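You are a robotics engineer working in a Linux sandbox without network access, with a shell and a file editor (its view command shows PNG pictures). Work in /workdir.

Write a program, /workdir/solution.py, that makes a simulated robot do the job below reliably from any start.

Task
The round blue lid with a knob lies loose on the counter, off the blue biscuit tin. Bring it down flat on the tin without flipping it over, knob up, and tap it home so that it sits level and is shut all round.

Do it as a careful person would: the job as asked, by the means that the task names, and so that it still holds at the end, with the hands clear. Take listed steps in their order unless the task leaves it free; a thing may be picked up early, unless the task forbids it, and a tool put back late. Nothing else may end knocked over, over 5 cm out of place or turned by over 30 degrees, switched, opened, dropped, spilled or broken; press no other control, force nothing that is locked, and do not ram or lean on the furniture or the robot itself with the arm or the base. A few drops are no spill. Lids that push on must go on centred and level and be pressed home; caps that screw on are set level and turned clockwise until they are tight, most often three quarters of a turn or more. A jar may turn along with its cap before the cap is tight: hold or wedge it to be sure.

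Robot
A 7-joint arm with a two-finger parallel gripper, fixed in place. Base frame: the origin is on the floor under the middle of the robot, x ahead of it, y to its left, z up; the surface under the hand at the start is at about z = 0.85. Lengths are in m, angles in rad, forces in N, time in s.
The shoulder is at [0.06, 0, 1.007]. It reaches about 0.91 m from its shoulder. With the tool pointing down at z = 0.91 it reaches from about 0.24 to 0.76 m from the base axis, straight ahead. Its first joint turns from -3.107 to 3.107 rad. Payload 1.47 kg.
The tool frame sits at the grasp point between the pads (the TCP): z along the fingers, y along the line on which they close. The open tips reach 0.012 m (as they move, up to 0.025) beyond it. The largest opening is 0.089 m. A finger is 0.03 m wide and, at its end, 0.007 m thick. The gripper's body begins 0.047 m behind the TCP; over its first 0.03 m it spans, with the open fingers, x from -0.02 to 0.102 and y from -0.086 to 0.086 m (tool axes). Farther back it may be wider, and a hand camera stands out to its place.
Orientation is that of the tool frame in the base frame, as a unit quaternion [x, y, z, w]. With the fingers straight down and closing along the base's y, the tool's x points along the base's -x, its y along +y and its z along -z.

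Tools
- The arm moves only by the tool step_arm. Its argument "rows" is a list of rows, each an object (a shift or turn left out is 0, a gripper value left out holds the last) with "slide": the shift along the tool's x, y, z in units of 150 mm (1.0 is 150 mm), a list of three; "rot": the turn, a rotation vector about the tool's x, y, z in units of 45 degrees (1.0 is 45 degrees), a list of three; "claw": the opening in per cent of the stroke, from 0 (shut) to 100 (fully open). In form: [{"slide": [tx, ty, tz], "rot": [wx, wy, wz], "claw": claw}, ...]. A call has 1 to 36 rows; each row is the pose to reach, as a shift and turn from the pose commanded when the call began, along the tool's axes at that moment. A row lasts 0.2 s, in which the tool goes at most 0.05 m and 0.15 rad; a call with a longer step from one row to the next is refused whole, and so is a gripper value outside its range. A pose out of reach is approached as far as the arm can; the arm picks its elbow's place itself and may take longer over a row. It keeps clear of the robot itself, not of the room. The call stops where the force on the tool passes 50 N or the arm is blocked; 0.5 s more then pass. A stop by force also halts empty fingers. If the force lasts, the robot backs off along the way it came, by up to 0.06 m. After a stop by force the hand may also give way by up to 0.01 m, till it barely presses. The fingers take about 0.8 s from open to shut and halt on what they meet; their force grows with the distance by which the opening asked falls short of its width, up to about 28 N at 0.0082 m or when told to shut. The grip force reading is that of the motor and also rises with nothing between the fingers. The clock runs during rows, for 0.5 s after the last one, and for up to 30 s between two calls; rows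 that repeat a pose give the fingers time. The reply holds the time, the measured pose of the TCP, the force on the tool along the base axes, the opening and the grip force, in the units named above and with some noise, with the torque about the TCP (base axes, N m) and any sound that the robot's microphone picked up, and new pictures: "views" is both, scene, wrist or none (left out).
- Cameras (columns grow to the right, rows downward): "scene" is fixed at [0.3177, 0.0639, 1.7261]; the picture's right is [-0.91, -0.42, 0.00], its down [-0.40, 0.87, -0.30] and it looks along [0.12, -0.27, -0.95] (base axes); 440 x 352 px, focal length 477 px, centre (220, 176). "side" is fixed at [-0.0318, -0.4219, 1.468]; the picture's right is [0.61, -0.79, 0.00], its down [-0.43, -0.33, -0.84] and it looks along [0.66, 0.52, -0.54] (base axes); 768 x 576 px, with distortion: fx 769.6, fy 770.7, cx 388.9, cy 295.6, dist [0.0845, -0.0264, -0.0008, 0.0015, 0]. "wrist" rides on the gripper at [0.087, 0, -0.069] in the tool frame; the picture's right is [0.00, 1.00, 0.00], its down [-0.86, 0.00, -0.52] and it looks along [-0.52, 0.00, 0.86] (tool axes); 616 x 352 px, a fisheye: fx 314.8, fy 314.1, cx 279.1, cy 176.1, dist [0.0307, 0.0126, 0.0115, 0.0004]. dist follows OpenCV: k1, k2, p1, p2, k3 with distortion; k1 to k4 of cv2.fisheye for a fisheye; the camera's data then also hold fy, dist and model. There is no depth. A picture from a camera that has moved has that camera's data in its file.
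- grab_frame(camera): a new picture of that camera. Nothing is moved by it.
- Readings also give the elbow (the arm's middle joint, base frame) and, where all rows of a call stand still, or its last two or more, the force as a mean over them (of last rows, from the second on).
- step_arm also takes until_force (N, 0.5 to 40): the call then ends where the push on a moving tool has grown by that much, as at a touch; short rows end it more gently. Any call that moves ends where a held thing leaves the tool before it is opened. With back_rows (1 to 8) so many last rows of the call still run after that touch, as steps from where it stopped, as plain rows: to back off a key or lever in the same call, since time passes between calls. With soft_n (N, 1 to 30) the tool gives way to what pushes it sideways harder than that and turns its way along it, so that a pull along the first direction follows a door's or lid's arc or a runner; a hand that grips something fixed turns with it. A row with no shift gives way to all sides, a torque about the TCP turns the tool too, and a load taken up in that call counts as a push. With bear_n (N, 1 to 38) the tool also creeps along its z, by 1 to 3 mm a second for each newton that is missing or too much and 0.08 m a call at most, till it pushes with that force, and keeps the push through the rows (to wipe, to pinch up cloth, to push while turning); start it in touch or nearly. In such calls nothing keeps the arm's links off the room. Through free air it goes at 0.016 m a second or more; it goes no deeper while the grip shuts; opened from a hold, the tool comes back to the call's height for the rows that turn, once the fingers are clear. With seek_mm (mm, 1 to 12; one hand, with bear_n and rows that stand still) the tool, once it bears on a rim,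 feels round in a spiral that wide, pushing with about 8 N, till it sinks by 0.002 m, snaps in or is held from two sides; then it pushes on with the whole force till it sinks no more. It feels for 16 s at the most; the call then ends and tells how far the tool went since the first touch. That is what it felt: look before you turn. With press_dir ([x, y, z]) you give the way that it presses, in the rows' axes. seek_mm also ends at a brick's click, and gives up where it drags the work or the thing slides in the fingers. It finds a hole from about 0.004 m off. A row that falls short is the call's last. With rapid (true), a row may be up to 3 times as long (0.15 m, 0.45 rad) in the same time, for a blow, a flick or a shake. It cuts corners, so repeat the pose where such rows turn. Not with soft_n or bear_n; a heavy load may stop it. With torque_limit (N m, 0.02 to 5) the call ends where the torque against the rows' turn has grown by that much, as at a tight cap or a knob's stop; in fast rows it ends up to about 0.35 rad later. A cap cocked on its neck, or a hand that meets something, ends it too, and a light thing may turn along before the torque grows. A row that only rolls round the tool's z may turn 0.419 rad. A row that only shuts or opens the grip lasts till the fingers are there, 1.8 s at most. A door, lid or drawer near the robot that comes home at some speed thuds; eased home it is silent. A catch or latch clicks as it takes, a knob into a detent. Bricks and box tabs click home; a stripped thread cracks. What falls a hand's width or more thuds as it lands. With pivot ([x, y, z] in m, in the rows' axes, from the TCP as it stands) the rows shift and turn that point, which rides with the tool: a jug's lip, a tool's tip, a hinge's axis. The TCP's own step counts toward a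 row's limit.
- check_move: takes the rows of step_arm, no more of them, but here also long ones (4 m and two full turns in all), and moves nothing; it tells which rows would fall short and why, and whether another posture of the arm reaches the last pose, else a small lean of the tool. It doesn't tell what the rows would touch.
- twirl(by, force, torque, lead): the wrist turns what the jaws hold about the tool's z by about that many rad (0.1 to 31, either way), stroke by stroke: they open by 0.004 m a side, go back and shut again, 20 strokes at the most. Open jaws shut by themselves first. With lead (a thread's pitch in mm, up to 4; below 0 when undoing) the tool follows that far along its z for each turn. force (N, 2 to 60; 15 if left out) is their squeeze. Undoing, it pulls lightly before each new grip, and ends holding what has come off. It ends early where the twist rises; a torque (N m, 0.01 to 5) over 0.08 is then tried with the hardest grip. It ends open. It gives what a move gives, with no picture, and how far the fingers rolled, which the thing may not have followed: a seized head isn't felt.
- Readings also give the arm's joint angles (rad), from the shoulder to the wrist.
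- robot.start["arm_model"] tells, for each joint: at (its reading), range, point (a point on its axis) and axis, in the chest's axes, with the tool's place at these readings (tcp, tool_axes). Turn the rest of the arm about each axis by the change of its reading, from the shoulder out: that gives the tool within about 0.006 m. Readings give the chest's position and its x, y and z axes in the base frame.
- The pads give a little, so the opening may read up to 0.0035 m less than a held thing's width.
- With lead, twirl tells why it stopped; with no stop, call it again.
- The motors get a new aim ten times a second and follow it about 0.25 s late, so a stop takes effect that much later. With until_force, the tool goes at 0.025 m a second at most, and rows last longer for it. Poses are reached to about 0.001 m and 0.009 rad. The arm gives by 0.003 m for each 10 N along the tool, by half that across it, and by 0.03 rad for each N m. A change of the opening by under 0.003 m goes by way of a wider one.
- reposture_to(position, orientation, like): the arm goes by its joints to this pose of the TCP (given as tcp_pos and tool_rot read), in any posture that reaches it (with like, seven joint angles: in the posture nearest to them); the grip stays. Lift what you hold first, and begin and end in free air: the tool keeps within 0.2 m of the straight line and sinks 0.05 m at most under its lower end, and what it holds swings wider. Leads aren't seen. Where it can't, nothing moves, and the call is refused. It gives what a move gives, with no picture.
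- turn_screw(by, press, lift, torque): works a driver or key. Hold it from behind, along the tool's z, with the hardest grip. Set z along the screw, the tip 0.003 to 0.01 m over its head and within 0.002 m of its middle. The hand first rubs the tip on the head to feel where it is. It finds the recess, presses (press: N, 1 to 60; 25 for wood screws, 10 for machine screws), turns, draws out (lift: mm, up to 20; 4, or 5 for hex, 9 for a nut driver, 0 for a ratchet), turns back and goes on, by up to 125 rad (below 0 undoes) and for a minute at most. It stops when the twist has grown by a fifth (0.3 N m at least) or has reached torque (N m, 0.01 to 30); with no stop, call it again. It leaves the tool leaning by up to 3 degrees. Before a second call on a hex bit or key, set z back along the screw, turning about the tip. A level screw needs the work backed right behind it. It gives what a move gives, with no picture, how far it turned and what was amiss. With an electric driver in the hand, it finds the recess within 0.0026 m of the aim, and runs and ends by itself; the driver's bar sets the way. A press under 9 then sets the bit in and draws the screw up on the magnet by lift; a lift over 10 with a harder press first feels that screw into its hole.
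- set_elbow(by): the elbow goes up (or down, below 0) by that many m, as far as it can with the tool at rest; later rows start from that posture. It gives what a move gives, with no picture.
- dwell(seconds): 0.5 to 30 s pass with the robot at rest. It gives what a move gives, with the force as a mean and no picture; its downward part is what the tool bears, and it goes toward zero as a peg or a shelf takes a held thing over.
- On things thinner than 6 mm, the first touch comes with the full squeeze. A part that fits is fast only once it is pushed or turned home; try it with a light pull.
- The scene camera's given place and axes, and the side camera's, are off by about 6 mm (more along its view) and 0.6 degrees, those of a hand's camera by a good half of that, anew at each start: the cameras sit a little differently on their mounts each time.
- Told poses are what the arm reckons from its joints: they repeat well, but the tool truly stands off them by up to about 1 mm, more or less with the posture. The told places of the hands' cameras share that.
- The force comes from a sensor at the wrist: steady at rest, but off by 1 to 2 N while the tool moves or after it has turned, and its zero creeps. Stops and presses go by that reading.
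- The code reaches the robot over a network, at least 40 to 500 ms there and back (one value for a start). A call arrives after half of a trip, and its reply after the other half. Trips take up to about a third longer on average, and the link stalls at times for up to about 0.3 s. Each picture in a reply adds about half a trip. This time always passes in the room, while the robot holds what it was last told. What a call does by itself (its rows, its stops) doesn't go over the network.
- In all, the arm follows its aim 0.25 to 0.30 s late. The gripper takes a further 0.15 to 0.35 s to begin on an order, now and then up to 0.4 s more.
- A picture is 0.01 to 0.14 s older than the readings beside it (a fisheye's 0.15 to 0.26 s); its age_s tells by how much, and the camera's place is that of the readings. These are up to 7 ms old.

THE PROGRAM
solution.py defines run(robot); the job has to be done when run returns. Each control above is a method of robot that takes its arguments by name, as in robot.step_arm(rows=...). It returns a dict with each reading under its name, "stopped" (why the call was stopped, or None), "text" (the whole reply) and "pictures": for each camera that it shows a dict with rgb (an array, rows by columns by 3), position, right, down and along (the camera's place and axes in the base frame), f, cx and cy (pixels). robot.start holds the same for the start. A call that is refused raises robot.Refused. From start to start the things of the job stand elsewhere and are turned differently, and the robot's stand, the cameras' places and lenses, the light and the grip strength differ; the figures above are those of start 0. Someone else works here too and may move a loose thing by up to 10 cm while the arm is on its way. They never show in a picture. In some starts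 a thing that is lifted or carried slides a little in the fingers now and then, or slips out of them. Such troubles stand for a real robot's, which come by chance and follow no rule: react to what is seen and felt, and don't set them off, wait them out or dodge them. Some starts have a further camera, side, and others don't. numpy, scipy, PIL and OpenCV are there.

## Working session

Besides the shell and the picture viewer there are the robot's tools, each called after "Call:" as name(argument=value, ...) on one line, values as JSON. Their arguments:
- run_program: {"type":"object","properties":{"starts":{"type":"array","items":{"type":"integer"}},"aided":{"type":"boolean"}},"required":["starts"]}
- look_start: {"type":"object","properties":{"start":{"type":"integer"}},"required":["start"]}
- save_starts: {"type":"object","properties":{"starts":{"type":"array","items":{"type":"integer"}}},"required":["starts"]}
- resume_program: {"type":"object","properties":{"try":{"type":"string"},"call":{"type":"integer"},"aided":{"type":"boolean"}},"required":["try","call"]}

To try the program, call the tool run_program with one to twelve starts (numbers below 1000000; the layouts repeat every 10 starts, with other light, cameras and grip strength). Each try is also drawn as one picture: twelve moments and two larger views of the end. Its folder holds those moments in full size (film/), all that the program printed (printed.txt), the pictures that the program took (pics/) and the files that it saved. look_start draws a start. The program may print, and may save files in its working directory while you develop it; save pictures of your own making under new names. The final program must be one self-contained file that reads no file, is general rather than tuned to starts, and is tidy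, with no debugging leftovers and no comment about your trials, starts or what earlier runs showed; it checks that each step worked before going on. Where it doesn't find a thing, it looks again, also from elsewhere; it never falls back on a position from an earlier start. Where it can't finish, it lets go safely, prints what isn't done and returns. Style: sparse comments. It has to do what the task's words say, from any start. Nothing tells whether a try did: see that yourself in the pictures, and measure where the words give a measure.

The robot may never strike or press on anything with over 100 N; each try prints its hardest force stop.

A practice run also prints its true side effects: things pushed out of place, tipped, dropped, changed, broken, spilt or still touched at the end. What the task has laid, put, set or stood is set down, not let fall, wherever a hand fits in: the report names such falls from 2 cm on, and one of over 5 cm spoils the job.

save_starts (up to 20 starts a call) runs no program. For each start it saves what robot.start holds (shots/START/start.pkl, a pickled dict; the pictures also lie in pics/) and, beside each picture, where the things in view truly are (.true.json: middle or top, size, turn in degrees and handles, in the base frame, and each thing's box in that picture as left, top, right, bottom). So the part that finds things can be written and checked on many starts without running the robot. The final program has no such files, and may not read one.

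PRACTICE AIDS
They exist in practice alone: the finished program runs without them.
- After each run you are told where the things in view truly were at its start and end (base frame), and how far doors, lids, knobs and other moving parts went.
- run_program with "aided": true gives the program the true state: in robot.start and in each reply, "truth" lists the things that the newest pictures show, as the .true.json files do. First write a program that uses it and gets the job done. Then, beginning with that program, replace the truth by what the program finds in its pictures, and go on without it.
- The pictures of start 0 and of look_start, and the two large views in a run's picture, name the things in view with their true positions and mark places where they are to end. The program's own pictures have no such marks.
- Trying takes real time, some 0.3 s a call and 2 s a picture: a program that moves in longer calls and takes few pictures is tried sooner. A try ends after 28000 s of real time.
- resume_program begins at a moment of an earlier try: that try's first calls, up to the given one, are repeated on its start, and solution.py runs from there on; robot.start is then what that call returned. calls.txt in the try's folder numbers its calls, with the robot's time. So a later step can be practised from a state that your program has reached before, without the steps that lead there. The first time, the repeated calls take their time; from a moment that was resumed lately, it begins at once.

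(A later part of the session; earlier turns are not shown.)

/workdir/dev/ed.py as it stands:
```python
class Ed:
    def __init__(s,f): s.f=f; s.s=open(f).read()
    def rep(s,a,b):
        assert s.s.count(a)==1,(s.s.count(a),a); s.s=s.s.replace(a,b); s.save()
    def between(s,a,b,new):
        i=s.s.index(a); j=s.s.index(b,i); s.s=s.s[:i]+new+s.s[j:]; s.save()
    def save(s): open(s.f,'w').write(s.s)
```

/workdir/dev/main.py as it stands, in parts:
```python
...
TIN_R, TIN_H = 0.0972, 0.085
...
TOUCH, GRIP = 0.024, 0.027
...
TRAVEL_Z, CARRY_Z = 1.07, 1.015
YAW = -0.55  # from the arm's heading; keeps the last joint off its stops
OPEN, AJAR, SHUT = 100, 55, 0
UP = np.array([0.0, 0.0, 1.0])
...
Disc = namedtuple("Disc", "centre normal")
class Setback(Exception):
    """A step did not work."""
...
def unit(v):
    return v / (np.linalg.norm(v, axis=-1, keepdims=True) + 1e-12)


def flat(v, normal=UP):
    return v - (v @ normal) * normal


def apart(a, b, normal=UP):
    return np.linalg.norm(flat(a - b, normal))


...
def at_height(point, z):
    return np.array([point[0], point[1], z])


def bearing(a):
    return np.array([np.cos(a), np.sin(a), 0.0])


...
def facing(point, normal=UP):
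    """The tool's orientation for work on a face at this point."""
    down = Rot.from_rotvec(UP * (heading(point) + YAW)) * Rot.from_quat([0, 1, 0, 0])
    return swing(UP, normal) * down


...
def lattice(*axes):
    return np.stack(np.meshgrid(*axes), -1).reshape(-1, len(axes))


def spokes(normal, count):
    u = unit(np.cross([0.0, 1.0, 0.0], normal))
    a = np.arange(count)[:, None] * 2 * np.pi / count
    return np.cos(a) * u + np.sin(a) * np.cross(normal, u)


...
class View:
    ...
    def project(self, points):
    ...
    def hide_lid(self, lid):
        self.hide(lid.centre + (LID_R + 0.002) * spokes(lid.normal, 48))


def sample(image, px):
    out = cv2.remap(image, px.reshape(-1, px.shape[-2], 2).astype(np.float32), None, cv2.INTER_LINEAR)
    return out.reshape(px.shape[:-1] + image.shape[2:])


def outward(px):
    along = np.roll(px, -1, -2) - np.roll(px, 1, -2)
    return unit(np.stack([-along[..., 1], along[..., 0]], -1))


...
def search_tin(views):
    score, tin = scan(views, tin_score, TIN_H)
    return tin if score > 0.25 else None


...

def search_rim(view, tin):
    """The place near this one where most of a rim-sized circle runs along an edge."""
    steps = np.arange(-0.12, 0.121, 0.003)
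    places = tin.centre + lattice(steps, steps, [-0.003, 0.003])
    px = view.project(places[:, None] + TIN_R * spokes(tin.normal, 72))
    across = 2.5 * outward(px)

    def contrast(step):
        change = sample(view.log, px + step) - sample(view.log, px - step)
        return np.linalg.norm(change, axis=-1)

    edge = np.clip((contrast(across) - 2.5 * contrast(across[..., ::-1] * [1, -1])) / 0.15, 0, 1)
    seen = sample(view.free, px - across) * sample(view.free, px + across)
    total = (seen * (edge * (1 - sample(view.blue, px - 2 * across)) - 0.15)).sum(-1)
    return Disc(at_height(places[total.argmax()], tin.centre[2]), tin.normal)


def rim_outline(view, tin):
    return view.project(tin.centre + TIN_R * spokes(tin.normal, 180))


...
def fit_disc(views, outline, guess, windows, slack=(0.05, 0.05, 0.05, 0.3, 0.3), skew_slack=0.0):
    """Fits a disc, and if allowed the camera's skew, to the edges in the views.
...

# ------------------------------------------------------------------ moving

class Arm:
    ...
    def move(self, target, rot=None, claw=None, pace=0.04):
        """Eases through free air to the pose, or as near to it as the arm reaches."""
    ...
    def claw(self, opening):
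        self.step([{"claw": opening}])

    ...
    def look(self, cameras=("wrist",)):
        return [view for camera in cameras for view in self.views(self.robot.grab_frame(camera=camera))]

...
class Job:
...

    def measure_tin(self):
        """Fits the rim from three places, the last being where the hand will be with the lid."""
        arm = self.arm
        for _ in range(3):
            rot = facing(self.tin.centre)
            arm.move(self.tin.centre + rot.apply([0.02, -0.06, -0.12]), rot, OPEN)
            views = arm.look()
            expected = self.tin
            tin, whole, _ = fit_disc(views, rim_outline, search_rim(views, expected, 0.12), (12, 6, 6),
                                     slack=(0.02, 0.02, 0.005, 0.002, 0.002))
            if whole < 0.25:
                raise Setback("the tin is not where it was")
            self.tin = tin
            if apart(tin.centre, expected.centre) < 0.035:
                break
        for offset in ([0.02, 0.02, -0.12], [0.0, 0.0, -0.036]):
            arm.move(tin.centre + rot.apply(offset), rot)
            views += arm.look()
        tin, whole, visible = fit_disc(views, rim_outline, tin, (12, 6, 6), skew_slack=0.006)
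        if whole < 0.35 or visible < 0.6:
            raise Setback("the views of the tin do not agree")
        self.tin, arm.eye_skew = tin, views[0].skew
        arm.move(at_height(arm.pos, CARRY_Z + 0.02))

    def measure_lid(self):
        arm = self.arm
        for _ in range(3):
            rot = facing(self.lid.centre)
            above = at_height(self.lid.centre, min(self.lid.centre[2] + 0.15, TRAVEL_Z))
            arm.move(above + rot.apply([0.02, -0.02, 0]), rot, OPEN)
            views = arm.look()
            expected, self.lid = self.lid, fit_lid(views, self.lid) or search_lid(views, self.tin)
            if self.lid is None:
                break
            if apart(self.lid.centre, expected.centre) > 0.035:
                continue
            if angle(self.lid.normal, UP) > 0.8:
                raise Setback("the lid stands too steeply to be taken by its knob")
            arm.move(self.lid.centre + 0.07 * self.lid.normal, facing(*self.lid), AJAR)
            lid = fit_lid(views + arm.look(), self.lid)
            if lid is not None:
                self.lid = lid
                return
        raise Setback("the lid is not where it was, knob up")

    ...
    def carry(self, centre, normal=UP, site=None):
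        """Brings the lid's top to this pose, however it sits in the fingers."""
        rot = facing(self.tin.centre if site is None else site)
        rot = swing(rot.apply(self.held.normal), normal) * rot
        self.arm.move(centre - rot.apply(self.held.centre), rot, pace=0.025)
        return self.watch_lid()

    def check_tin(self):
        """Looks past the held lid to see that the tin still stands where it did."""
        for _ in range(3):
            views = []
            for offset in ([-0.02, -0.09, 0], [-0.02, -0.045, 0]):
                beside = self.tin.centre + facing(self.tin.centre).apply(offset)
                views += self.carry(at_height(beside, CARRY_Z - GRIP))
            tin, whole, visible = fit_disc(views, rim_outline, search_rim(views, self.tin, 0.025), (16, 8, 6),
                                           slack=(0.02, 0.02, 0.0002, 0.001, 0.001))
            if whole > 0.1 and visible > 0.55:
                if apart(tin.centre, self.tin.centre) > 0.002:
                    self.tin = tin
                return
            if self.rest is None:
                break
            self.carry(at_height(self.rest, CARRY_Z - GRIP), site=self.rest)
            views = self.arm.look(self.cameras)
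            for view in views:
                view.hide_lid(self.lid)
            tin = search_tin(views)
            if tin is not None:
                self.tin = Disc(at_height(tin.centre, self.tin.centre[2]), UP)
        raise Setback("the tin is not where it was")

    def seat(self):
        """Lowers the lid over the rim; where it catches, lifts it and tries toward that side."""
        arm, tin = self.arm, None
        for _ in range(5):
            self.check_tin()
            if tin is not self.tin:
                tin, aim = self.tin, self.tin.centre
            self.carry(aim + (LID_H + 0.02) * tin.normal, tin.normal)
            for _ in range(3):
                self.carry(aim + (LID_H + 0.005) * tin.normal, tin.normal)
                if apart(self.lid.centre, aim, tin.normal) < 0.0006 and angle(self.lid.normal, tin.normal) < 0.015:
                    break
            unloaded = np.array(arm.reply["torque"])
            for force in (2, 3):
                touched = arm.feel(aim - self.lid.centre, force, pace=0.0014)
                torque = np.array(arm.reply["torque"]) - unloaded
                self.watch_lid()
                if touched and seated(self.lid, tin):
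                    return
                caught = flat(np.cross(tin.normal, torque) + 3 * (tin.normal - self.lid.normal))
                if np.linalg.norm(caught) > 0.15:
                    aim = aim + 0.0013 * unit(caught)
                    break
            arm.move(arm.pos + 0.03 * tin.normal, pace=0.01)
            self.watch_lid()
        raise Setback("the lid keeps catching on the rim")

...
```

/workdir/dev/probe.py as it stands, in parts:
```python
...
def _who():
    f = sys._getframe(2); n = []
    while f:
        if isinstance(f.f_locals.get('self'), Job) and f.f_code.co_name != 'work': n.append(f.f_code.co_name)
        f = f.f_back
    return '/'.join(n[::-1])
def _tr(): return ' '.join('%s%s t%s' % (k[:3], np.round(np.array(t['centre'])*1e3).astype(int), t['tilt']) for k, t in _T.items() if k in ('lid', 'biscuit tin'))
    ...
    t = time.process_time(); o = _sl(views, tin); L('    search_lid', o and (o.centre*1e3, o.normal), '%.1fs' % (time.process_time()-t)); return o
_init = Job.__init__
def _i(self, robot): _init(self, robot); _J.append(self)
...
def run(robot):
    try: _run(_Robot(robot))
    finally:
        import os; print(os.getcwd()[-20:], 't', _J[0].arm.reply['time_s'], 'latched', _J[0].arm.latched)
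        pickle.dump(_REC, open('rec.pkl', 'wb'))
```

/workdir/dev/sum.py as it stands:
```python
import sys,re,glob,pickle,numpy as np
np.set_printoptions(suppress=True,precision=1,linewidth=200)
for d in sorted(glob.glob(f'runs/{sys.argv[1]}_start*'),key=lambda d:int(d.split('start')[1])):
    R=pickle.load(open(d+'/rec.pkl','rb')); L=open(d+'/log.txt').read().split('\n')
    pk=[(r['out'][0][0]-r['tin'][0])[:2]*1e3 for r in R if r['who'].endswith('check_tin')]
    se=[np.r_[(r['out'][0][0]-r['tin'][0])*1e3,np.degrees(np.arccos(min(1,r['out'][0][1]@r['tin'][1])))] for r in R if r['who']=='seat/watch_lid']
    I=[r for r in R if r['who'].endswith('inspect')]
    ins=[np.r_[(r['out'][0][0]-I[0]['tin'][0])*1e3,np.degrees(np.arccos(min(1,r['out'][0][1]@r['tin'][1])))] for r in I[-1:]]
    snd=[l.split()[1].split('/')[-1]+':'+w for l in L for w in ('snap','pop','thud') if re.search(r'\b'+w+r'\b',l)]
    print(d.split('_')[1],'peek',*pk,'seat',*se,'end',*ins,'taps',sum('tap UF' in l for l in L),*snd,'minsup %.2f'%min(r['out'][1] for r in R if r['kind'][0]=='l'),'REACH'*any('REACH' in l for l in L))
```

View /tmp/a.png

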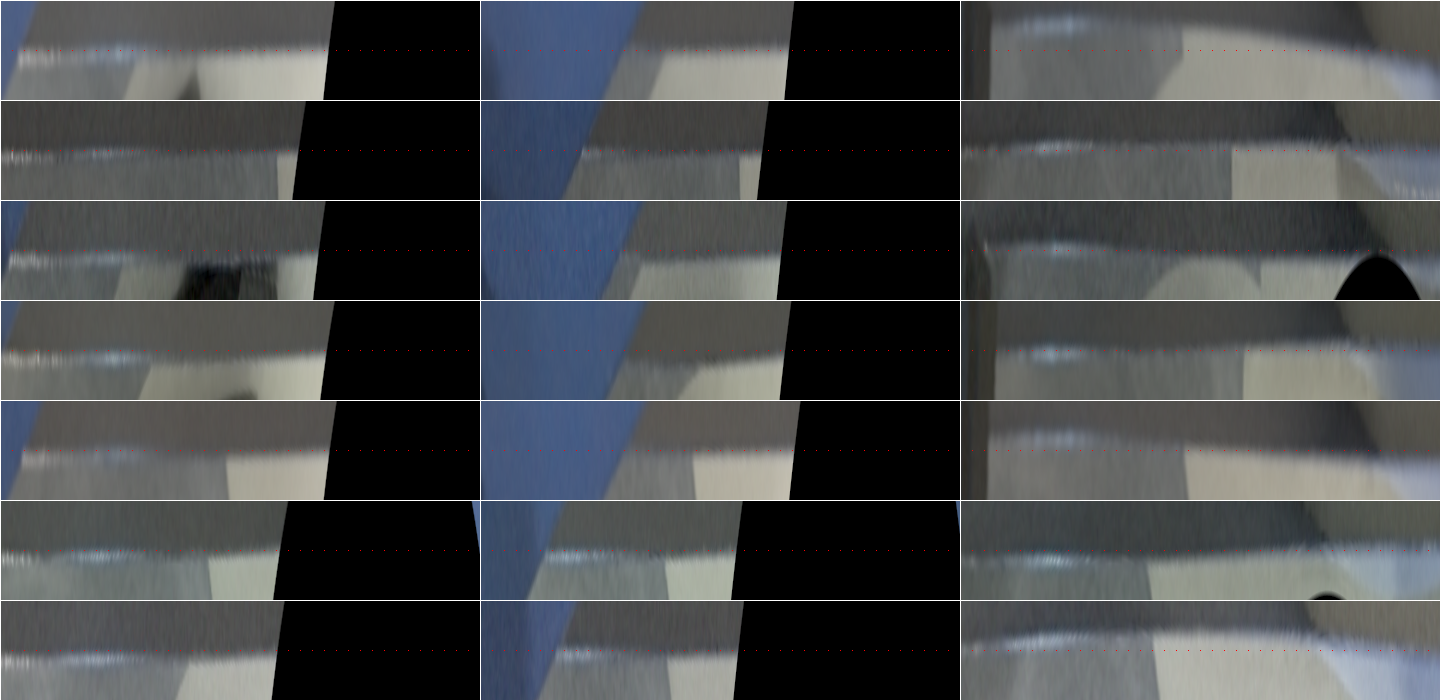

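```bash
cd /workdir; python - <<'E'
import sys; sys.path.insert(0,'dev')
from ed import Ed
e=Ed('dev/main.py')
e.between("def search_rim","def rim_outline","")
e.rep("# ------------------------------------------------------------------ moving",'''def find_rim(view, tin):
    """The rim in a close view: tries the places where most of a circle runs along an edge."""
    steps = np.arange(-0.12, 0.121, 0.003)
    places = tin.centre + lattice(steps, steps, [-0.003, 0.003])
    px = view.project(places[:, None] + TIN_R * spokes(tin.normal, 72))
    across = 2.5 * outward(px)

    def contrast(step):
        return np.linalg.norm(sample(view.log, px + step) - sample(view.log, px - step), axis=-1)

    edge = np.clip((contrast(across) - 2.5 * contrast(across[..., ::-1] * [1, -1])) / 0.15, 0, 1)
    seen = sample(view.free, px - across) * sample(view.free, px + across)
    total = (seen * (edge * (1 - sample(view.blue, px - 2 * across)) - 0.15)).sum(-1)
    for _ in range(10):
        place = at_height(places[total.argmax()], tin.centre[2])
        rim, whole, visible = fit_disc([view], rim_outline, Disc(place, tin.normal), (10, 6, 6),
                                       slack=(0.02, 0.02, 0.002, 0.002, 0.002))
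        if whole > 0.1 and visible > 0.65:
            return Disc(at_height(rim.centre, tin.centre[2]), tin.normal)
        total[np.linalg.norm(places - place, axis=1) < 0.02] = -np.inf
    return None


# ------------------------------------------------------------------ moving''')
e.between("    def measure_tin","    def measure_lid",'''    def measure_tin(self):
        """Fits the rim from above and from where the hand will be with the lid, so that errors cancel."""
        arm = self.arm
        for _ in range(3):
            expected = self.tin.centre
            rot = facing(expected)
            arm.move(expected + rot.apply([0.02, 0.0, -0.12]), rot, OPEN)
            views = arm.look()
            tin = self.tin = find_rim(views[0], self.tin)
            if tin is None:
                raise Setback("the tin is not where it was")
            if apart(tin.centre, expected) < 0.03:
                break
        for offset in (PEEKS[0], [0.0, 0.0, -0.036]):
            arm.move(tin.centre + rot.apply(offset), rot)
            views += arm.look()
        tin, whole, visible = fit_disc(views, rim_outline, tin, (18, 12, 6, 6), skew_slack=0.006)
        if whole < 0.3 or visible < 0.6:
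            raise Setback("the views of the tin do not agree")
        self.tin, arm.eye_skew = tin, views[0].skew
        arm.move(at_height(arm.pos, CARRY_Z + 0.02))

''')
e.between("    def check_tin","    def seat(",'''    def peek(self, point, offset):
        return self.carry(point + facing(point).apply(offset) - GRIP * UP, site=point)

    def check_tin(self):
        """Looks past the held lid for the tin, and follows it if it has been moved."""
        tin = self.tin
        for _ in range(4):
            views = self.peek(tin.centre, PEEKS[0])
            seen = find_rim(views[0], tin) or self.step_back_and_search()
            if seen is None:
                break
            if apart(seen.centre, tin.centre) < 0.012:
                views += self.peek(tin.centre, PEEKS[1])
                seen, whole, visible = fit_disc(views, rim_outline, seen, (10, 6, 6),
                                                slack=(0.02, 0.02, 0.0002, 0.001, 0.001))
                if whole > 0.05 and visible > 0.55:
                    if apart(seen.centre, self.tin.centre) > 0.003:
                        self.tin = seen
                    return
            tin = seen
        raise Setback("the tin is not where it was")

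    def step_back_and_search(self):
        if self.rest is None:
            return None
        self.carry(at_height(self.rest, CARRY_Z - GRIP), site=self.rest)
        views = self.arm.look(self.cameras)
        for view in views:
            view.hide_lid(self.lid)
        tin = search_tin(views)
        if tin is not None:
            tin = self.tin = Disc(at_height(tin.centre, self.tin.centre[2]), self.tin.normal)
        return tin

''')
e.rep("OPEN, AJAR","PEEKS = [-0.02, -0.09, -0.08], [-0.02, -0.045, -0.075]  # from the rim's middle, in the tool's axes\nOPEN, AJAR")
e=Ed('dev/probe.py')
e.rep("import os; print(os.getcwd()[-20:], 't', ","print('t', ")
e.rep("_init = Job.__init__",'''import os
_S = int(os.getcwd().split('start')[-1]); _MODE = _S // 100; _rs = np.random.RandomState(_S); _dir = bearing(_rs.rand()*6.283); _done = []
_ct = Job.check_tin
def check_tin(self):
    if _MODE == 1:
        if not _done:
            _ct(self); _done.append(1); d = _dir*_rs.uniform(.002, .0045); self.tin = Disc(self.tin.centre + d, self.tin.normal); print('INJ aim', d*1e3)
        return
    if _MODE == 2 and not _done:
        _done.append(1); d = [.012, .04, .07, .095, .11, .125, .14, .16, .18, .005][_S//10 % 10]
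        self.carry(at_height(self.tin.centre + d*unit(flat(self.rest - self.tin.centre)), CARRY_Z-GRIP)); self.arm.claw(60); self.arm.claw(0); print('INJ drop', d)
    if _MODE == 3 and not _done:
        _done.append(1); d = _dir*.095; self.tin = Disc(self.tin.centre + d, self.tin.normal); print('INJ tin', d*1e3)
    _ct(self)
Job.check_tin = check_tin
_init = Job.__init__''')
e.rep("return '/'.join(n[::-1])","return '/'.join(dict.fromkeys(n[::-1]))")
e=Ed('dev/sum.py')
e.rep("if r['who'].endswith('check_tin')]","if r['who'].endswith('check_tin') and len(r['views'])==2]")
E
cat dev/main.py dev/probe.py > solution.py
```

```text
(no output)
```

Call:
run_program(starts=[104,114,105,116,124,102], aided=true)

```text
start 104: the program ran to its end; ended at 100 s after 67 calls; force stops 0; side effects: none; picture: runs/013_start104/film.png
truly, at the start (base frame, m): biscuit tin middle [0.643, 0.006, 0.893], turned 7.0 degrees; microwave high power button middle [0.745, 0.253, 1.043], slid to -0.0 (shut 0.0, open 0.001); microwave medium power button middle [0.745, 0.281, 1.043], slid to -0.0 (shut 0.0, open 0.001); microwave low power button middle [0.745, 0.309, 1.043], slid to -0.0 (shut 0.0, open 0.001); microwave 10 s button middle [0.745, 0.26, 0.994], slid to -0.0 (shut 0.0, open 0.001); microwave 1 min button middle [0.745, 0.302, 0.994], slid to -0.0 (shut 0.0, open 0.001); microwave start button middle [0.745, 0.26, 0.961], slid to -0.0 (shut 0.0, open 0.001); microwave stop button middle [0.745, 0.302, 0.961], slid to -0.0 (shut 0.0, open 0.001)
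truly, at the end (base frame, m): biscuit tin middle [0.647, 0.008, 0.893], turned 7.0 degrees; lid middle [0.647, 0.007, 0.939], turned -67.0 degrees
truly, parts that move: microwave high power button slides from 0 (shut) to 1 (open) mm: -0 at the start, -0 to -0 on the way, -0 at the end; microwave medium power button slides from 0 (shut) to 1 (open) mm: -0 at the start, -0 to -0 on the way, -0 at the end; microwave low power button slides from 0 (shut) to 1 (open) mm: -0 at the start, -0 to -0 on the way, -0 at the end; microwave 10 s button slides from 0 (shut) to 1 (open) mm: -0 at the start, -0 to -0 on the way, -0 at the end; microwave 1 min button slides from 0 (shut) to 1 (open) mm: -0 at the start, -0 to -0 on the way, -0 at the end; microwave start button slides from 0 (shut) to 1 (open) mm: -0 at the start, -0 to -0 on the way, -0 at the end; microwave stop button slides from 0 (shut) to 1 (open) mm: -0 at the start, -0 to -0 on the way, -0 at the end
INJ aim [1.54 2.06 0.  ]
The lid is on the tin, level and tapped home.
t 99.5 latched True

start 114: the program ran to its end; ended at 107 s after 77 calls; force stops 0; side effects: none; picture: runs/013_start114/film.png
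truly, at the start (base frame, m): biscuit tin middle [0.643, 0.006, 0.893], turned 7.0 degrees; lid middle [0.64, -0.24, 0.867], turned -90.0 degrees
truly, at the end (base frame, m): biscuit tin middle [0.647, 0.008, 0.893], turned 7.0 degrees; lid middle [0.647, 0.008, 0.94], turned -64.0 degrees
truly, parts that move: microwave high power button slides from 0 (shut) to 1 (open) mm: -0 at the start, -0 to -0 on the way, -0 at the end; microwave 10 s button slides from 0 (shut) to 1 (open) mm: -0 at the start, -0 to -0 on the way, -0 at the end; microwave start button slides from 0 (shut) to 1 (open) mm: -0 at the start, -0 to -0 on the way, -0 at the end; microwave medium power button slides from 0 (shut) to 1 (open) mm: -0 at the start, -0 to -0 on the way, -0 at the end; microwave 1 min button slides from 0 (shut) to 1 (open) mm: -0 at the start, -0 to -0 on the way, -0 at the end; microwave low power button slides from 0 (shut) to 1 (open) mm: -0 at the start, -0 to -0 on the way, -0 at the end; microwave stop button slides from 0 (shut) to 1 (open) mm: -0 at the start, -0 to -0 on the way, -0 at the end
INJ aim [2.42 3.4  0.  ]
The lid is on the tin, level and tapped home.
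t 106.5 latched True

start 105: the program ran to its end; ended at 107 s after 81 calls; force stops 0; side effects: none; picture: runs/013_start105/film.png
truly, at the start (base frame, m): biscuit tin middle [0.64, 0.012, 0.893], turned 54.0 degrees
truly, at the end (base frame, m): biscuit tin middle [0.64, -0.006, 0.893], turned 42.0 degrees; lid middle [0.639, -0.006, 0.94], turned -64.0 degrees; microwave high power button middle [0.745, 0.203, 1.043], slid to -0.0 (shut 0.0, open 0.001)
truly, parts that move: microwave high power button slides from 0 (shut) to 1 (open) mm: -0 at the start, -0 to -0 on the way, -0 at the end; microwave medium power button slides from 0 (shut) to 1 (open) mm: -0 at the start, -0 to -0 on the way, -0 at the end; microwave 10 s button slides from 0 (shut) to 1 (open) mm: -0 at the start, -0 to -0 on the way, -0 at the end; microwave low power button slides from 0 (shut) to 1 (open) mm: -0 at the start, -0 to -0 on the way, -0 at the end; microwave start button slides from 0 (shut) to 1 (open) mm: -0 at the start, -0 to -0 on the way, -0 at the end; microwave 1 min button slides from 0 (shut) to 1 (open) mm: -0 at the start, -0 to -0 on the way, -0 at the end; microwave stop button slides from 0 (shut) to 1 (open) mm: -0 at the start, -0 to -0 on the way, -0 at the end
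INJ aim [2.45 1.42 0.  ]
The lid is on the tin, level and tapped home.
t 107.0 latched True

start 116: the program ran to its end; ended at 103 s after 65 calls; force stops 0; side effects: none; picture: runs/013_start116/film.png
truly, at the start (base frame, m): biscuit tin middle [0.697, -0.044, 0.894], turned 115.0 degrees; lid middle [0.64, -0.34, 0.867], turned -90.0 degrees
truly, at the end (base frame, m): biscuit tin middle [0.7, -0.045, 0.894], turned 115.0 degrees; lid middle [0.699, -0.044, 0.94], turned -63.0 degrees; microwave high power button middle [0.745, 0.153, 1.043], slid to -0.0 (shut 0.0, open 0.001); microwave 10 s button middle [0.745, 0.16, 0.994], slid to -0.0 (shut 0.0, open 0.001); microwave medium power button middle [0.745, 0.181, 1.043], slid to -0.0 (shut 0.0, open 0.001); microwave start button middle [0.745, 0.16, 0.961], slid to -0.0 (shut 0.0, open 0.001)
truly, parts that move: microwave high power button slides from 0 (shut) to 1 (open) mm: -0 at the start, -0 to -0 on the way, -0 at the end; microwave 10 s button slides from 0 (shut) to 1 (open) mm: -0 at the start, -0 to -0 on the way, -0 at the end; microwave start button slides from 0 (shut) to 1 (open) mm: -0 at the start, -0 to -0 on the way, -0 at the end; microwave medium power button slides from 0 (shut) to 1 (open) mm: -0 at the start, -0 to -0 on the way, -0 at the end; microwave low power button slides from 0 (shut) to 1 (open) mm: -0 at the start, -0 to -0 on the way, -0 at the end; microwave 1 min button slides from 0 (shut) to 1 (open) mm: -0 at the start, -0 to -0 on the way, -0 at the end; microwave stop button slides from 0 (shut) to 1 (open) mm: -0 at the start, -0 to -0 on the way, -0 at the end; microwave door turns from 0 (shut) to 100 (open) degrees: 0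 at the start, 0 to 0 on the way, 0 at the end
INJ aim [-2.03  2.03  0.  ]
The lid is on the tin, level and tapped home.
t 102.8 latched True

start 124: the program ran to its end; ended at 161 s after 107 calls; force stops 0; side effects: none; picture: runs/013_start124/film.png
truly, at the start (base frame, m): biscuit tin middle [0.643, 0.006, 0.893], turned 7.0 degrees; lid middle [0.64, -0.24, 0.867], turned -90.0 degrees; microwave high power button middle [0.745, 0.253, 1.043], slid to -0.0 (shut 0.0, open 0.001); microwave 10 s button middle [0.745, 0.26, 0.994], slid to -0.0 (shut 0.0, open 0.001)
truly, at the end (base frame, m): biscuit tin middle [0.646, 0.001, 0.893], turned 3.0 degrees; lid middle [0.646, 0.001, 0.939], turned -57.0 degrees
truly, parts that move: microwave high power button slides from 0 (shut) to 1 (open) mm: -0 at the start, -0 to -0 on the way, -0 at the end; microwave 10 s button slides from 0 (shut) to 1 (open) mm: -0 at the start, -0 to -0 on the way, -0 at the end; microwave start button slides from 0 (shut) to 1 (open) mm: -0 at the start, -0 to -0 on the way, -0 at the end; microwave medium power button slides from 0 (shut) to 1 (open) mm: -0 at the start, -0 to -0 on the way, -0 at the end; microwave 1 min button slides from 0 (shut) to 1 (open) mm: -0 at the start, -0 to -0 on the way, -0 at the end; microwave low power button slides from 0 (shut) to 1 (open) mm: -0 at the start, -0 to -0 on the way, -0 at the end; microwave stop button slides from 0 (shut) to 1 (open) mm: -0 at the start, -0 to -0 on the way, -0 at the end
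Setback: the lid is not seen in the fingers
INJ aim [3.04 2.39 0.  ]
The lid is on the tin, level and tapped home.
t 161.0 latched True

start 102: the program ran to its end; ended at 151 s after 96 calls; force stops 0; side effects: none; picture: runs/013_start102/film.png
truly, at the start (base frame, m): biscuit tin middle [0.574, -0.003, 0.892], turned 121.0 degrees; microwave high power button middle [0.695, 0.203, 1.043], slid to -0.0 (shut 0.0, open 0.001); microwave medium power button middle [0.695, 0.231, 1.043], slid to -0.0 (shut 0.0, open 0.001)
truly, at the end (base frame, m): biscuit tin middle [0.573, -0.004, 0.892], turned 121.0 degrees; lid middle [0.573, -0.004, 0.939], turned -58.0 degrees; microwave high power button middle [0.695, 0.203, 1.043], slid to -0.0 (shut 0.0, open 0.001); microwave 10 s button middle [0.695, 0.21, 0.994], slid to -0.0 (shut 0.0, open 0.001); microwave medium power button middle [0.695, 0.231, 1.043], slid to -0.0 (shut 0.0, open 0.001); microwave start button middle [0.695, 0.21, 0.961], slid to -0.0 (shut 0.0, open 0.001); microwave low power button middle [0.695, 0.259, 1.043], slid to -0.0 (shut 0.0, open 0.001); microwave 1 min button middle [0.695, 0.252, 0.994], slid to -0.0 (shut 0.0, open 0.001); microwave stop button middle [0.695, 0.252, 0.961], slid to -0.0 (shut 0.0, open 0.001)
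truly, parts that move: microwave high power button slides from 0 (shut) to 1 (open) mm: -0 at the start, -0 to -0 on the way, -0 at the end; microwave medium power button slides from 0 (shut) to 1 (open) mm: -0 at the start, -0 to -0 on the way, -0 at the end; microwave 10 s button slides from 0 (shut) to 1 (open) mm: -0 at the start, -0 to -0 on the way, -0 at the end; microwave start button slides from 0 (shut) to 1 (open) mm: -0 at the start, -0 to -0 on the way, -0 at the end; microwave low power button slides from 0 (shut) to 1 (open) mm: -0 at the start, -0 to -0 on the way, -0 at the end; microwave 1 min button slides from 0 (shut) to 1 (open) mm: -0 at the start, -0 to -0 on the way, -0 at the end; microwave stop button slides from 0 (shut) to 1 (open) mm: -0 at the start, -0 to -0 on the way, -0 at the end
Setback: a move was stopped in row 9: the held thing left the tool; the commanded pose is now the measured one
INJ aim [-3.02 -2.12  0.  ]
The lid is on the tin, level and tapped home.
t 151.1 latched True
```

```bash
cd /workdir; python dev/sum.py 013; grep -h 'seat UF' runs/013*/log.txt | cut -c1-110
```

```text
start102 peek [0.3 0.1] seat [ 0.2 -0.3 16.7  0.6] [ 0.6 -0.1 14.8  2.2] [ 0.6 -0.2 45.2  1.7] [ 1.1  0.5 17.4  0.3] [2.  1.5 4.1 0.4] end [1.9 1.8 4.1 0.3] taps 4 release:snap minsup 0.43 
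start104 peek [-0.   0.3] seat [ 0.3 -0.1 16.4  0.3] [-0.2 -0.5  7.   1.6] [-0.2  0.3 36.   1.8] [ 0.3  0.4 16.3  0.2] [ 0.1 -0.4  5.   0.2] end [ 3.  -0.9  3.8  0.4] taps 4 tap:snap minsup 0.45 
start105 peek [ -3.8 -18.4] seat [-0.4 -0.  16.9  0.3] [-0.9 -0.1 46.8  0.2] [-0.  -1.1 13.5  3.4] [-0.  -0.8 43.3  3.4] [-0.3 -0.3 16.7  0.4] [-1.1 -0.1 47.2  0.3] [-2.3 -1.4  4.7  0.1] end [ 1.6 -1.8  4.7  0. ] taps 4 release:snap minsup 0.43 
start114 peek [0.1 0.2] seat [ 0.2 -0.2 16.6  0.4] [-0.6 -0.6 10.5  4.7] [-0.8 -1.3 40.9  4.8] [-0.5 -0.8 16.3  0.9] [-0.9 -2.4  7.1  2.2] [-1.1 -1.7 36.9  2.4] [ 0.2 -1.4 16.2  0.6] [-0.4 -1.7  5.9  1.3] end [ 1.9 -1.5  4.5  0.1] taps 4 release:snap minsup 0.44 
start116 peek [0.  0.3] seat [ 0.3 -0.7 12.7  2.1] [ 0.1 -0.7 42.7  2.1] [ 1.9 -1.   4.2  0.1] end [ 4.9 -1.7  4.4  0.2] taps 4 release:snap minsup 0.43 
start124 peek [-1.1  0.3] seat [-0.4 -0.5 16.6  0.7] [-1.  -1.3 45.5  4.8] [-2.1 -1.1 13.9  2.8] [-2.3 -1.3 44.2  2.8] [-2.3 -1.7  6.3  1.3] end [-0.1 -2.5  3.7  0.3] taps 4 tap:snap minsup 0.42 
87.4 seat UF [573.   -6.9 979.2] F [-0.1, 0.0, -0.2] T [0.05, -0.04, 0.0] w 0.0207 stopped in row 6: the force
89.6 seat UF [573.4  -7.4 976.9] F [-0.2, -0.1, 0.1] T [0.07, -0.11, 0.0] w 0.0207 stopped in row 5: the force
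100.0 seat UF [574.6  -5.5 979.5] F [0.2, 0.1, -1.2] T [0.04, -0.02, 0.0] w 0.0207 stopped in row 6: the force
103.9 seat UF [575.3  -4.8 966.5] F [0.1, -0.2, 0.2] T [0.03, -0.04, 0.0] w 0.0207 stopped in row 13: the forc
40.9 seat UF [642.3   9.3 979. ] F [0.1, 0.0, 0.3] T [-0.05, 0.01, 0.01] w 0.0211 stopped in row 7: the force 
44.1 seat UF [641.9   9.5 969.3] F [-0.9, -0.9, 0.8] T [0.08, -0.11, 0.01] w 0.0211 stopped in row 11: the for
51.7 seat UF [642.1   9.2 978.7] F [0.1, 0.0, -1.1] T [-0.01, 0.03, 0.01] w 0.0211 stopped in row 6: the force
55.1 seat UF [641.6   8.7 967.1] F [-0.2, -0.1, 0.3] T [0.01, -0.07, 0.0] w 0.0211 stopped in row 12: the forc
41.0 seat UF [637.4  -6.1 978.5] F [-0.3, 0.4, -0.7] T [-0.09, -0.04, -0.01] w 0.0213 stopped in row 6: the fo
48.2 seat UF [638.6  -7.8 975.3] F [-0.3, -0.6, -0.9] T [0.04, -0.03, 0.0] w 0.0213 stopped in row 8: the forc
54.9 seat UF [636.6  -6.5 978.3] F [0.5, 0.1, -0.1] T [-0.09, 0.09, 0.01] w 0.0213 stopped in row 6: the force
63.5 seat UF [634.7  -7.2 966.2] F [0.3, -0.5, 0.7] T [0.08, -0.02, 0.0] w 0.0213 stopped in row 15: the force
41.3 seat UF [650.4   5.5 982.2] F [0.2, 0.1, 0.4] T [-0.07, 0.04, 0.0] w 0.0212 stopped in row 7: the force o
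43.8 seat UF [650.    5.5 975.4] F [0.4, 0.5, 0.8] T [-0.01, -0.02, 0.0] w 0.0208 stopped in row 8: the force 
50.7 seat UF [649.2   3.6 980.5] F [0.0, 0.1, -1.3] T [-0.02, -0.01, 0.01] w 0.0208 stopped in row 7: the forc
53.5 seat UF [648.9   2.3 971.2] F [-1.2, -0.4, 0.7] T [0.06, -0.11, 0.01] w 0.0208 stopped in row 10: the for
60.4 seat UF [649.9   2.4 980.5] F [-0.1, 0.3, -0.2] T [-0.11, -0.04, 0.0] w 0.0208 stopped in row 7: the forc
63.6 seat UF [649.    2.  970.1] F [-1.0, -1.1, 0.5] T [0.07, -0.08, 0.02] w 0.02 stopped in row 12: the force
47.4 seat UF [698.8 -46.1 976.2] F [0.2, -0.1, -1.3] T [-0.02, -0.02, -0.01] w 0.0209 stopped in row 9: the fo
58.1 seat UF [700.7 -47.3 967.5] F [-0.3, -0.5, 0.1] T [0.05, -0.07, 0.0] w 0.0209 stopped in row 16: the forc
91.1 seat UF [650.3  -1.2 982.4] F [0.4, 0.2, 0.3] T [-0.09, 0.1, 0.0] w 0.0208 stopped in row 7: the force on
103.1 seat UF [647.7  -2.9 980. ] F [0.5, 0.1, -1.0] T [-0.01, 0.07, 0.0] w 0.0208 stopped in row 8: the force
114.6 seat UF [646.7  -3.7 972.3] F [-0.1, -1.1, 0.5] T [0.14, 0.01, 0.02] w 0.0208 stopped in row 14: the for
```

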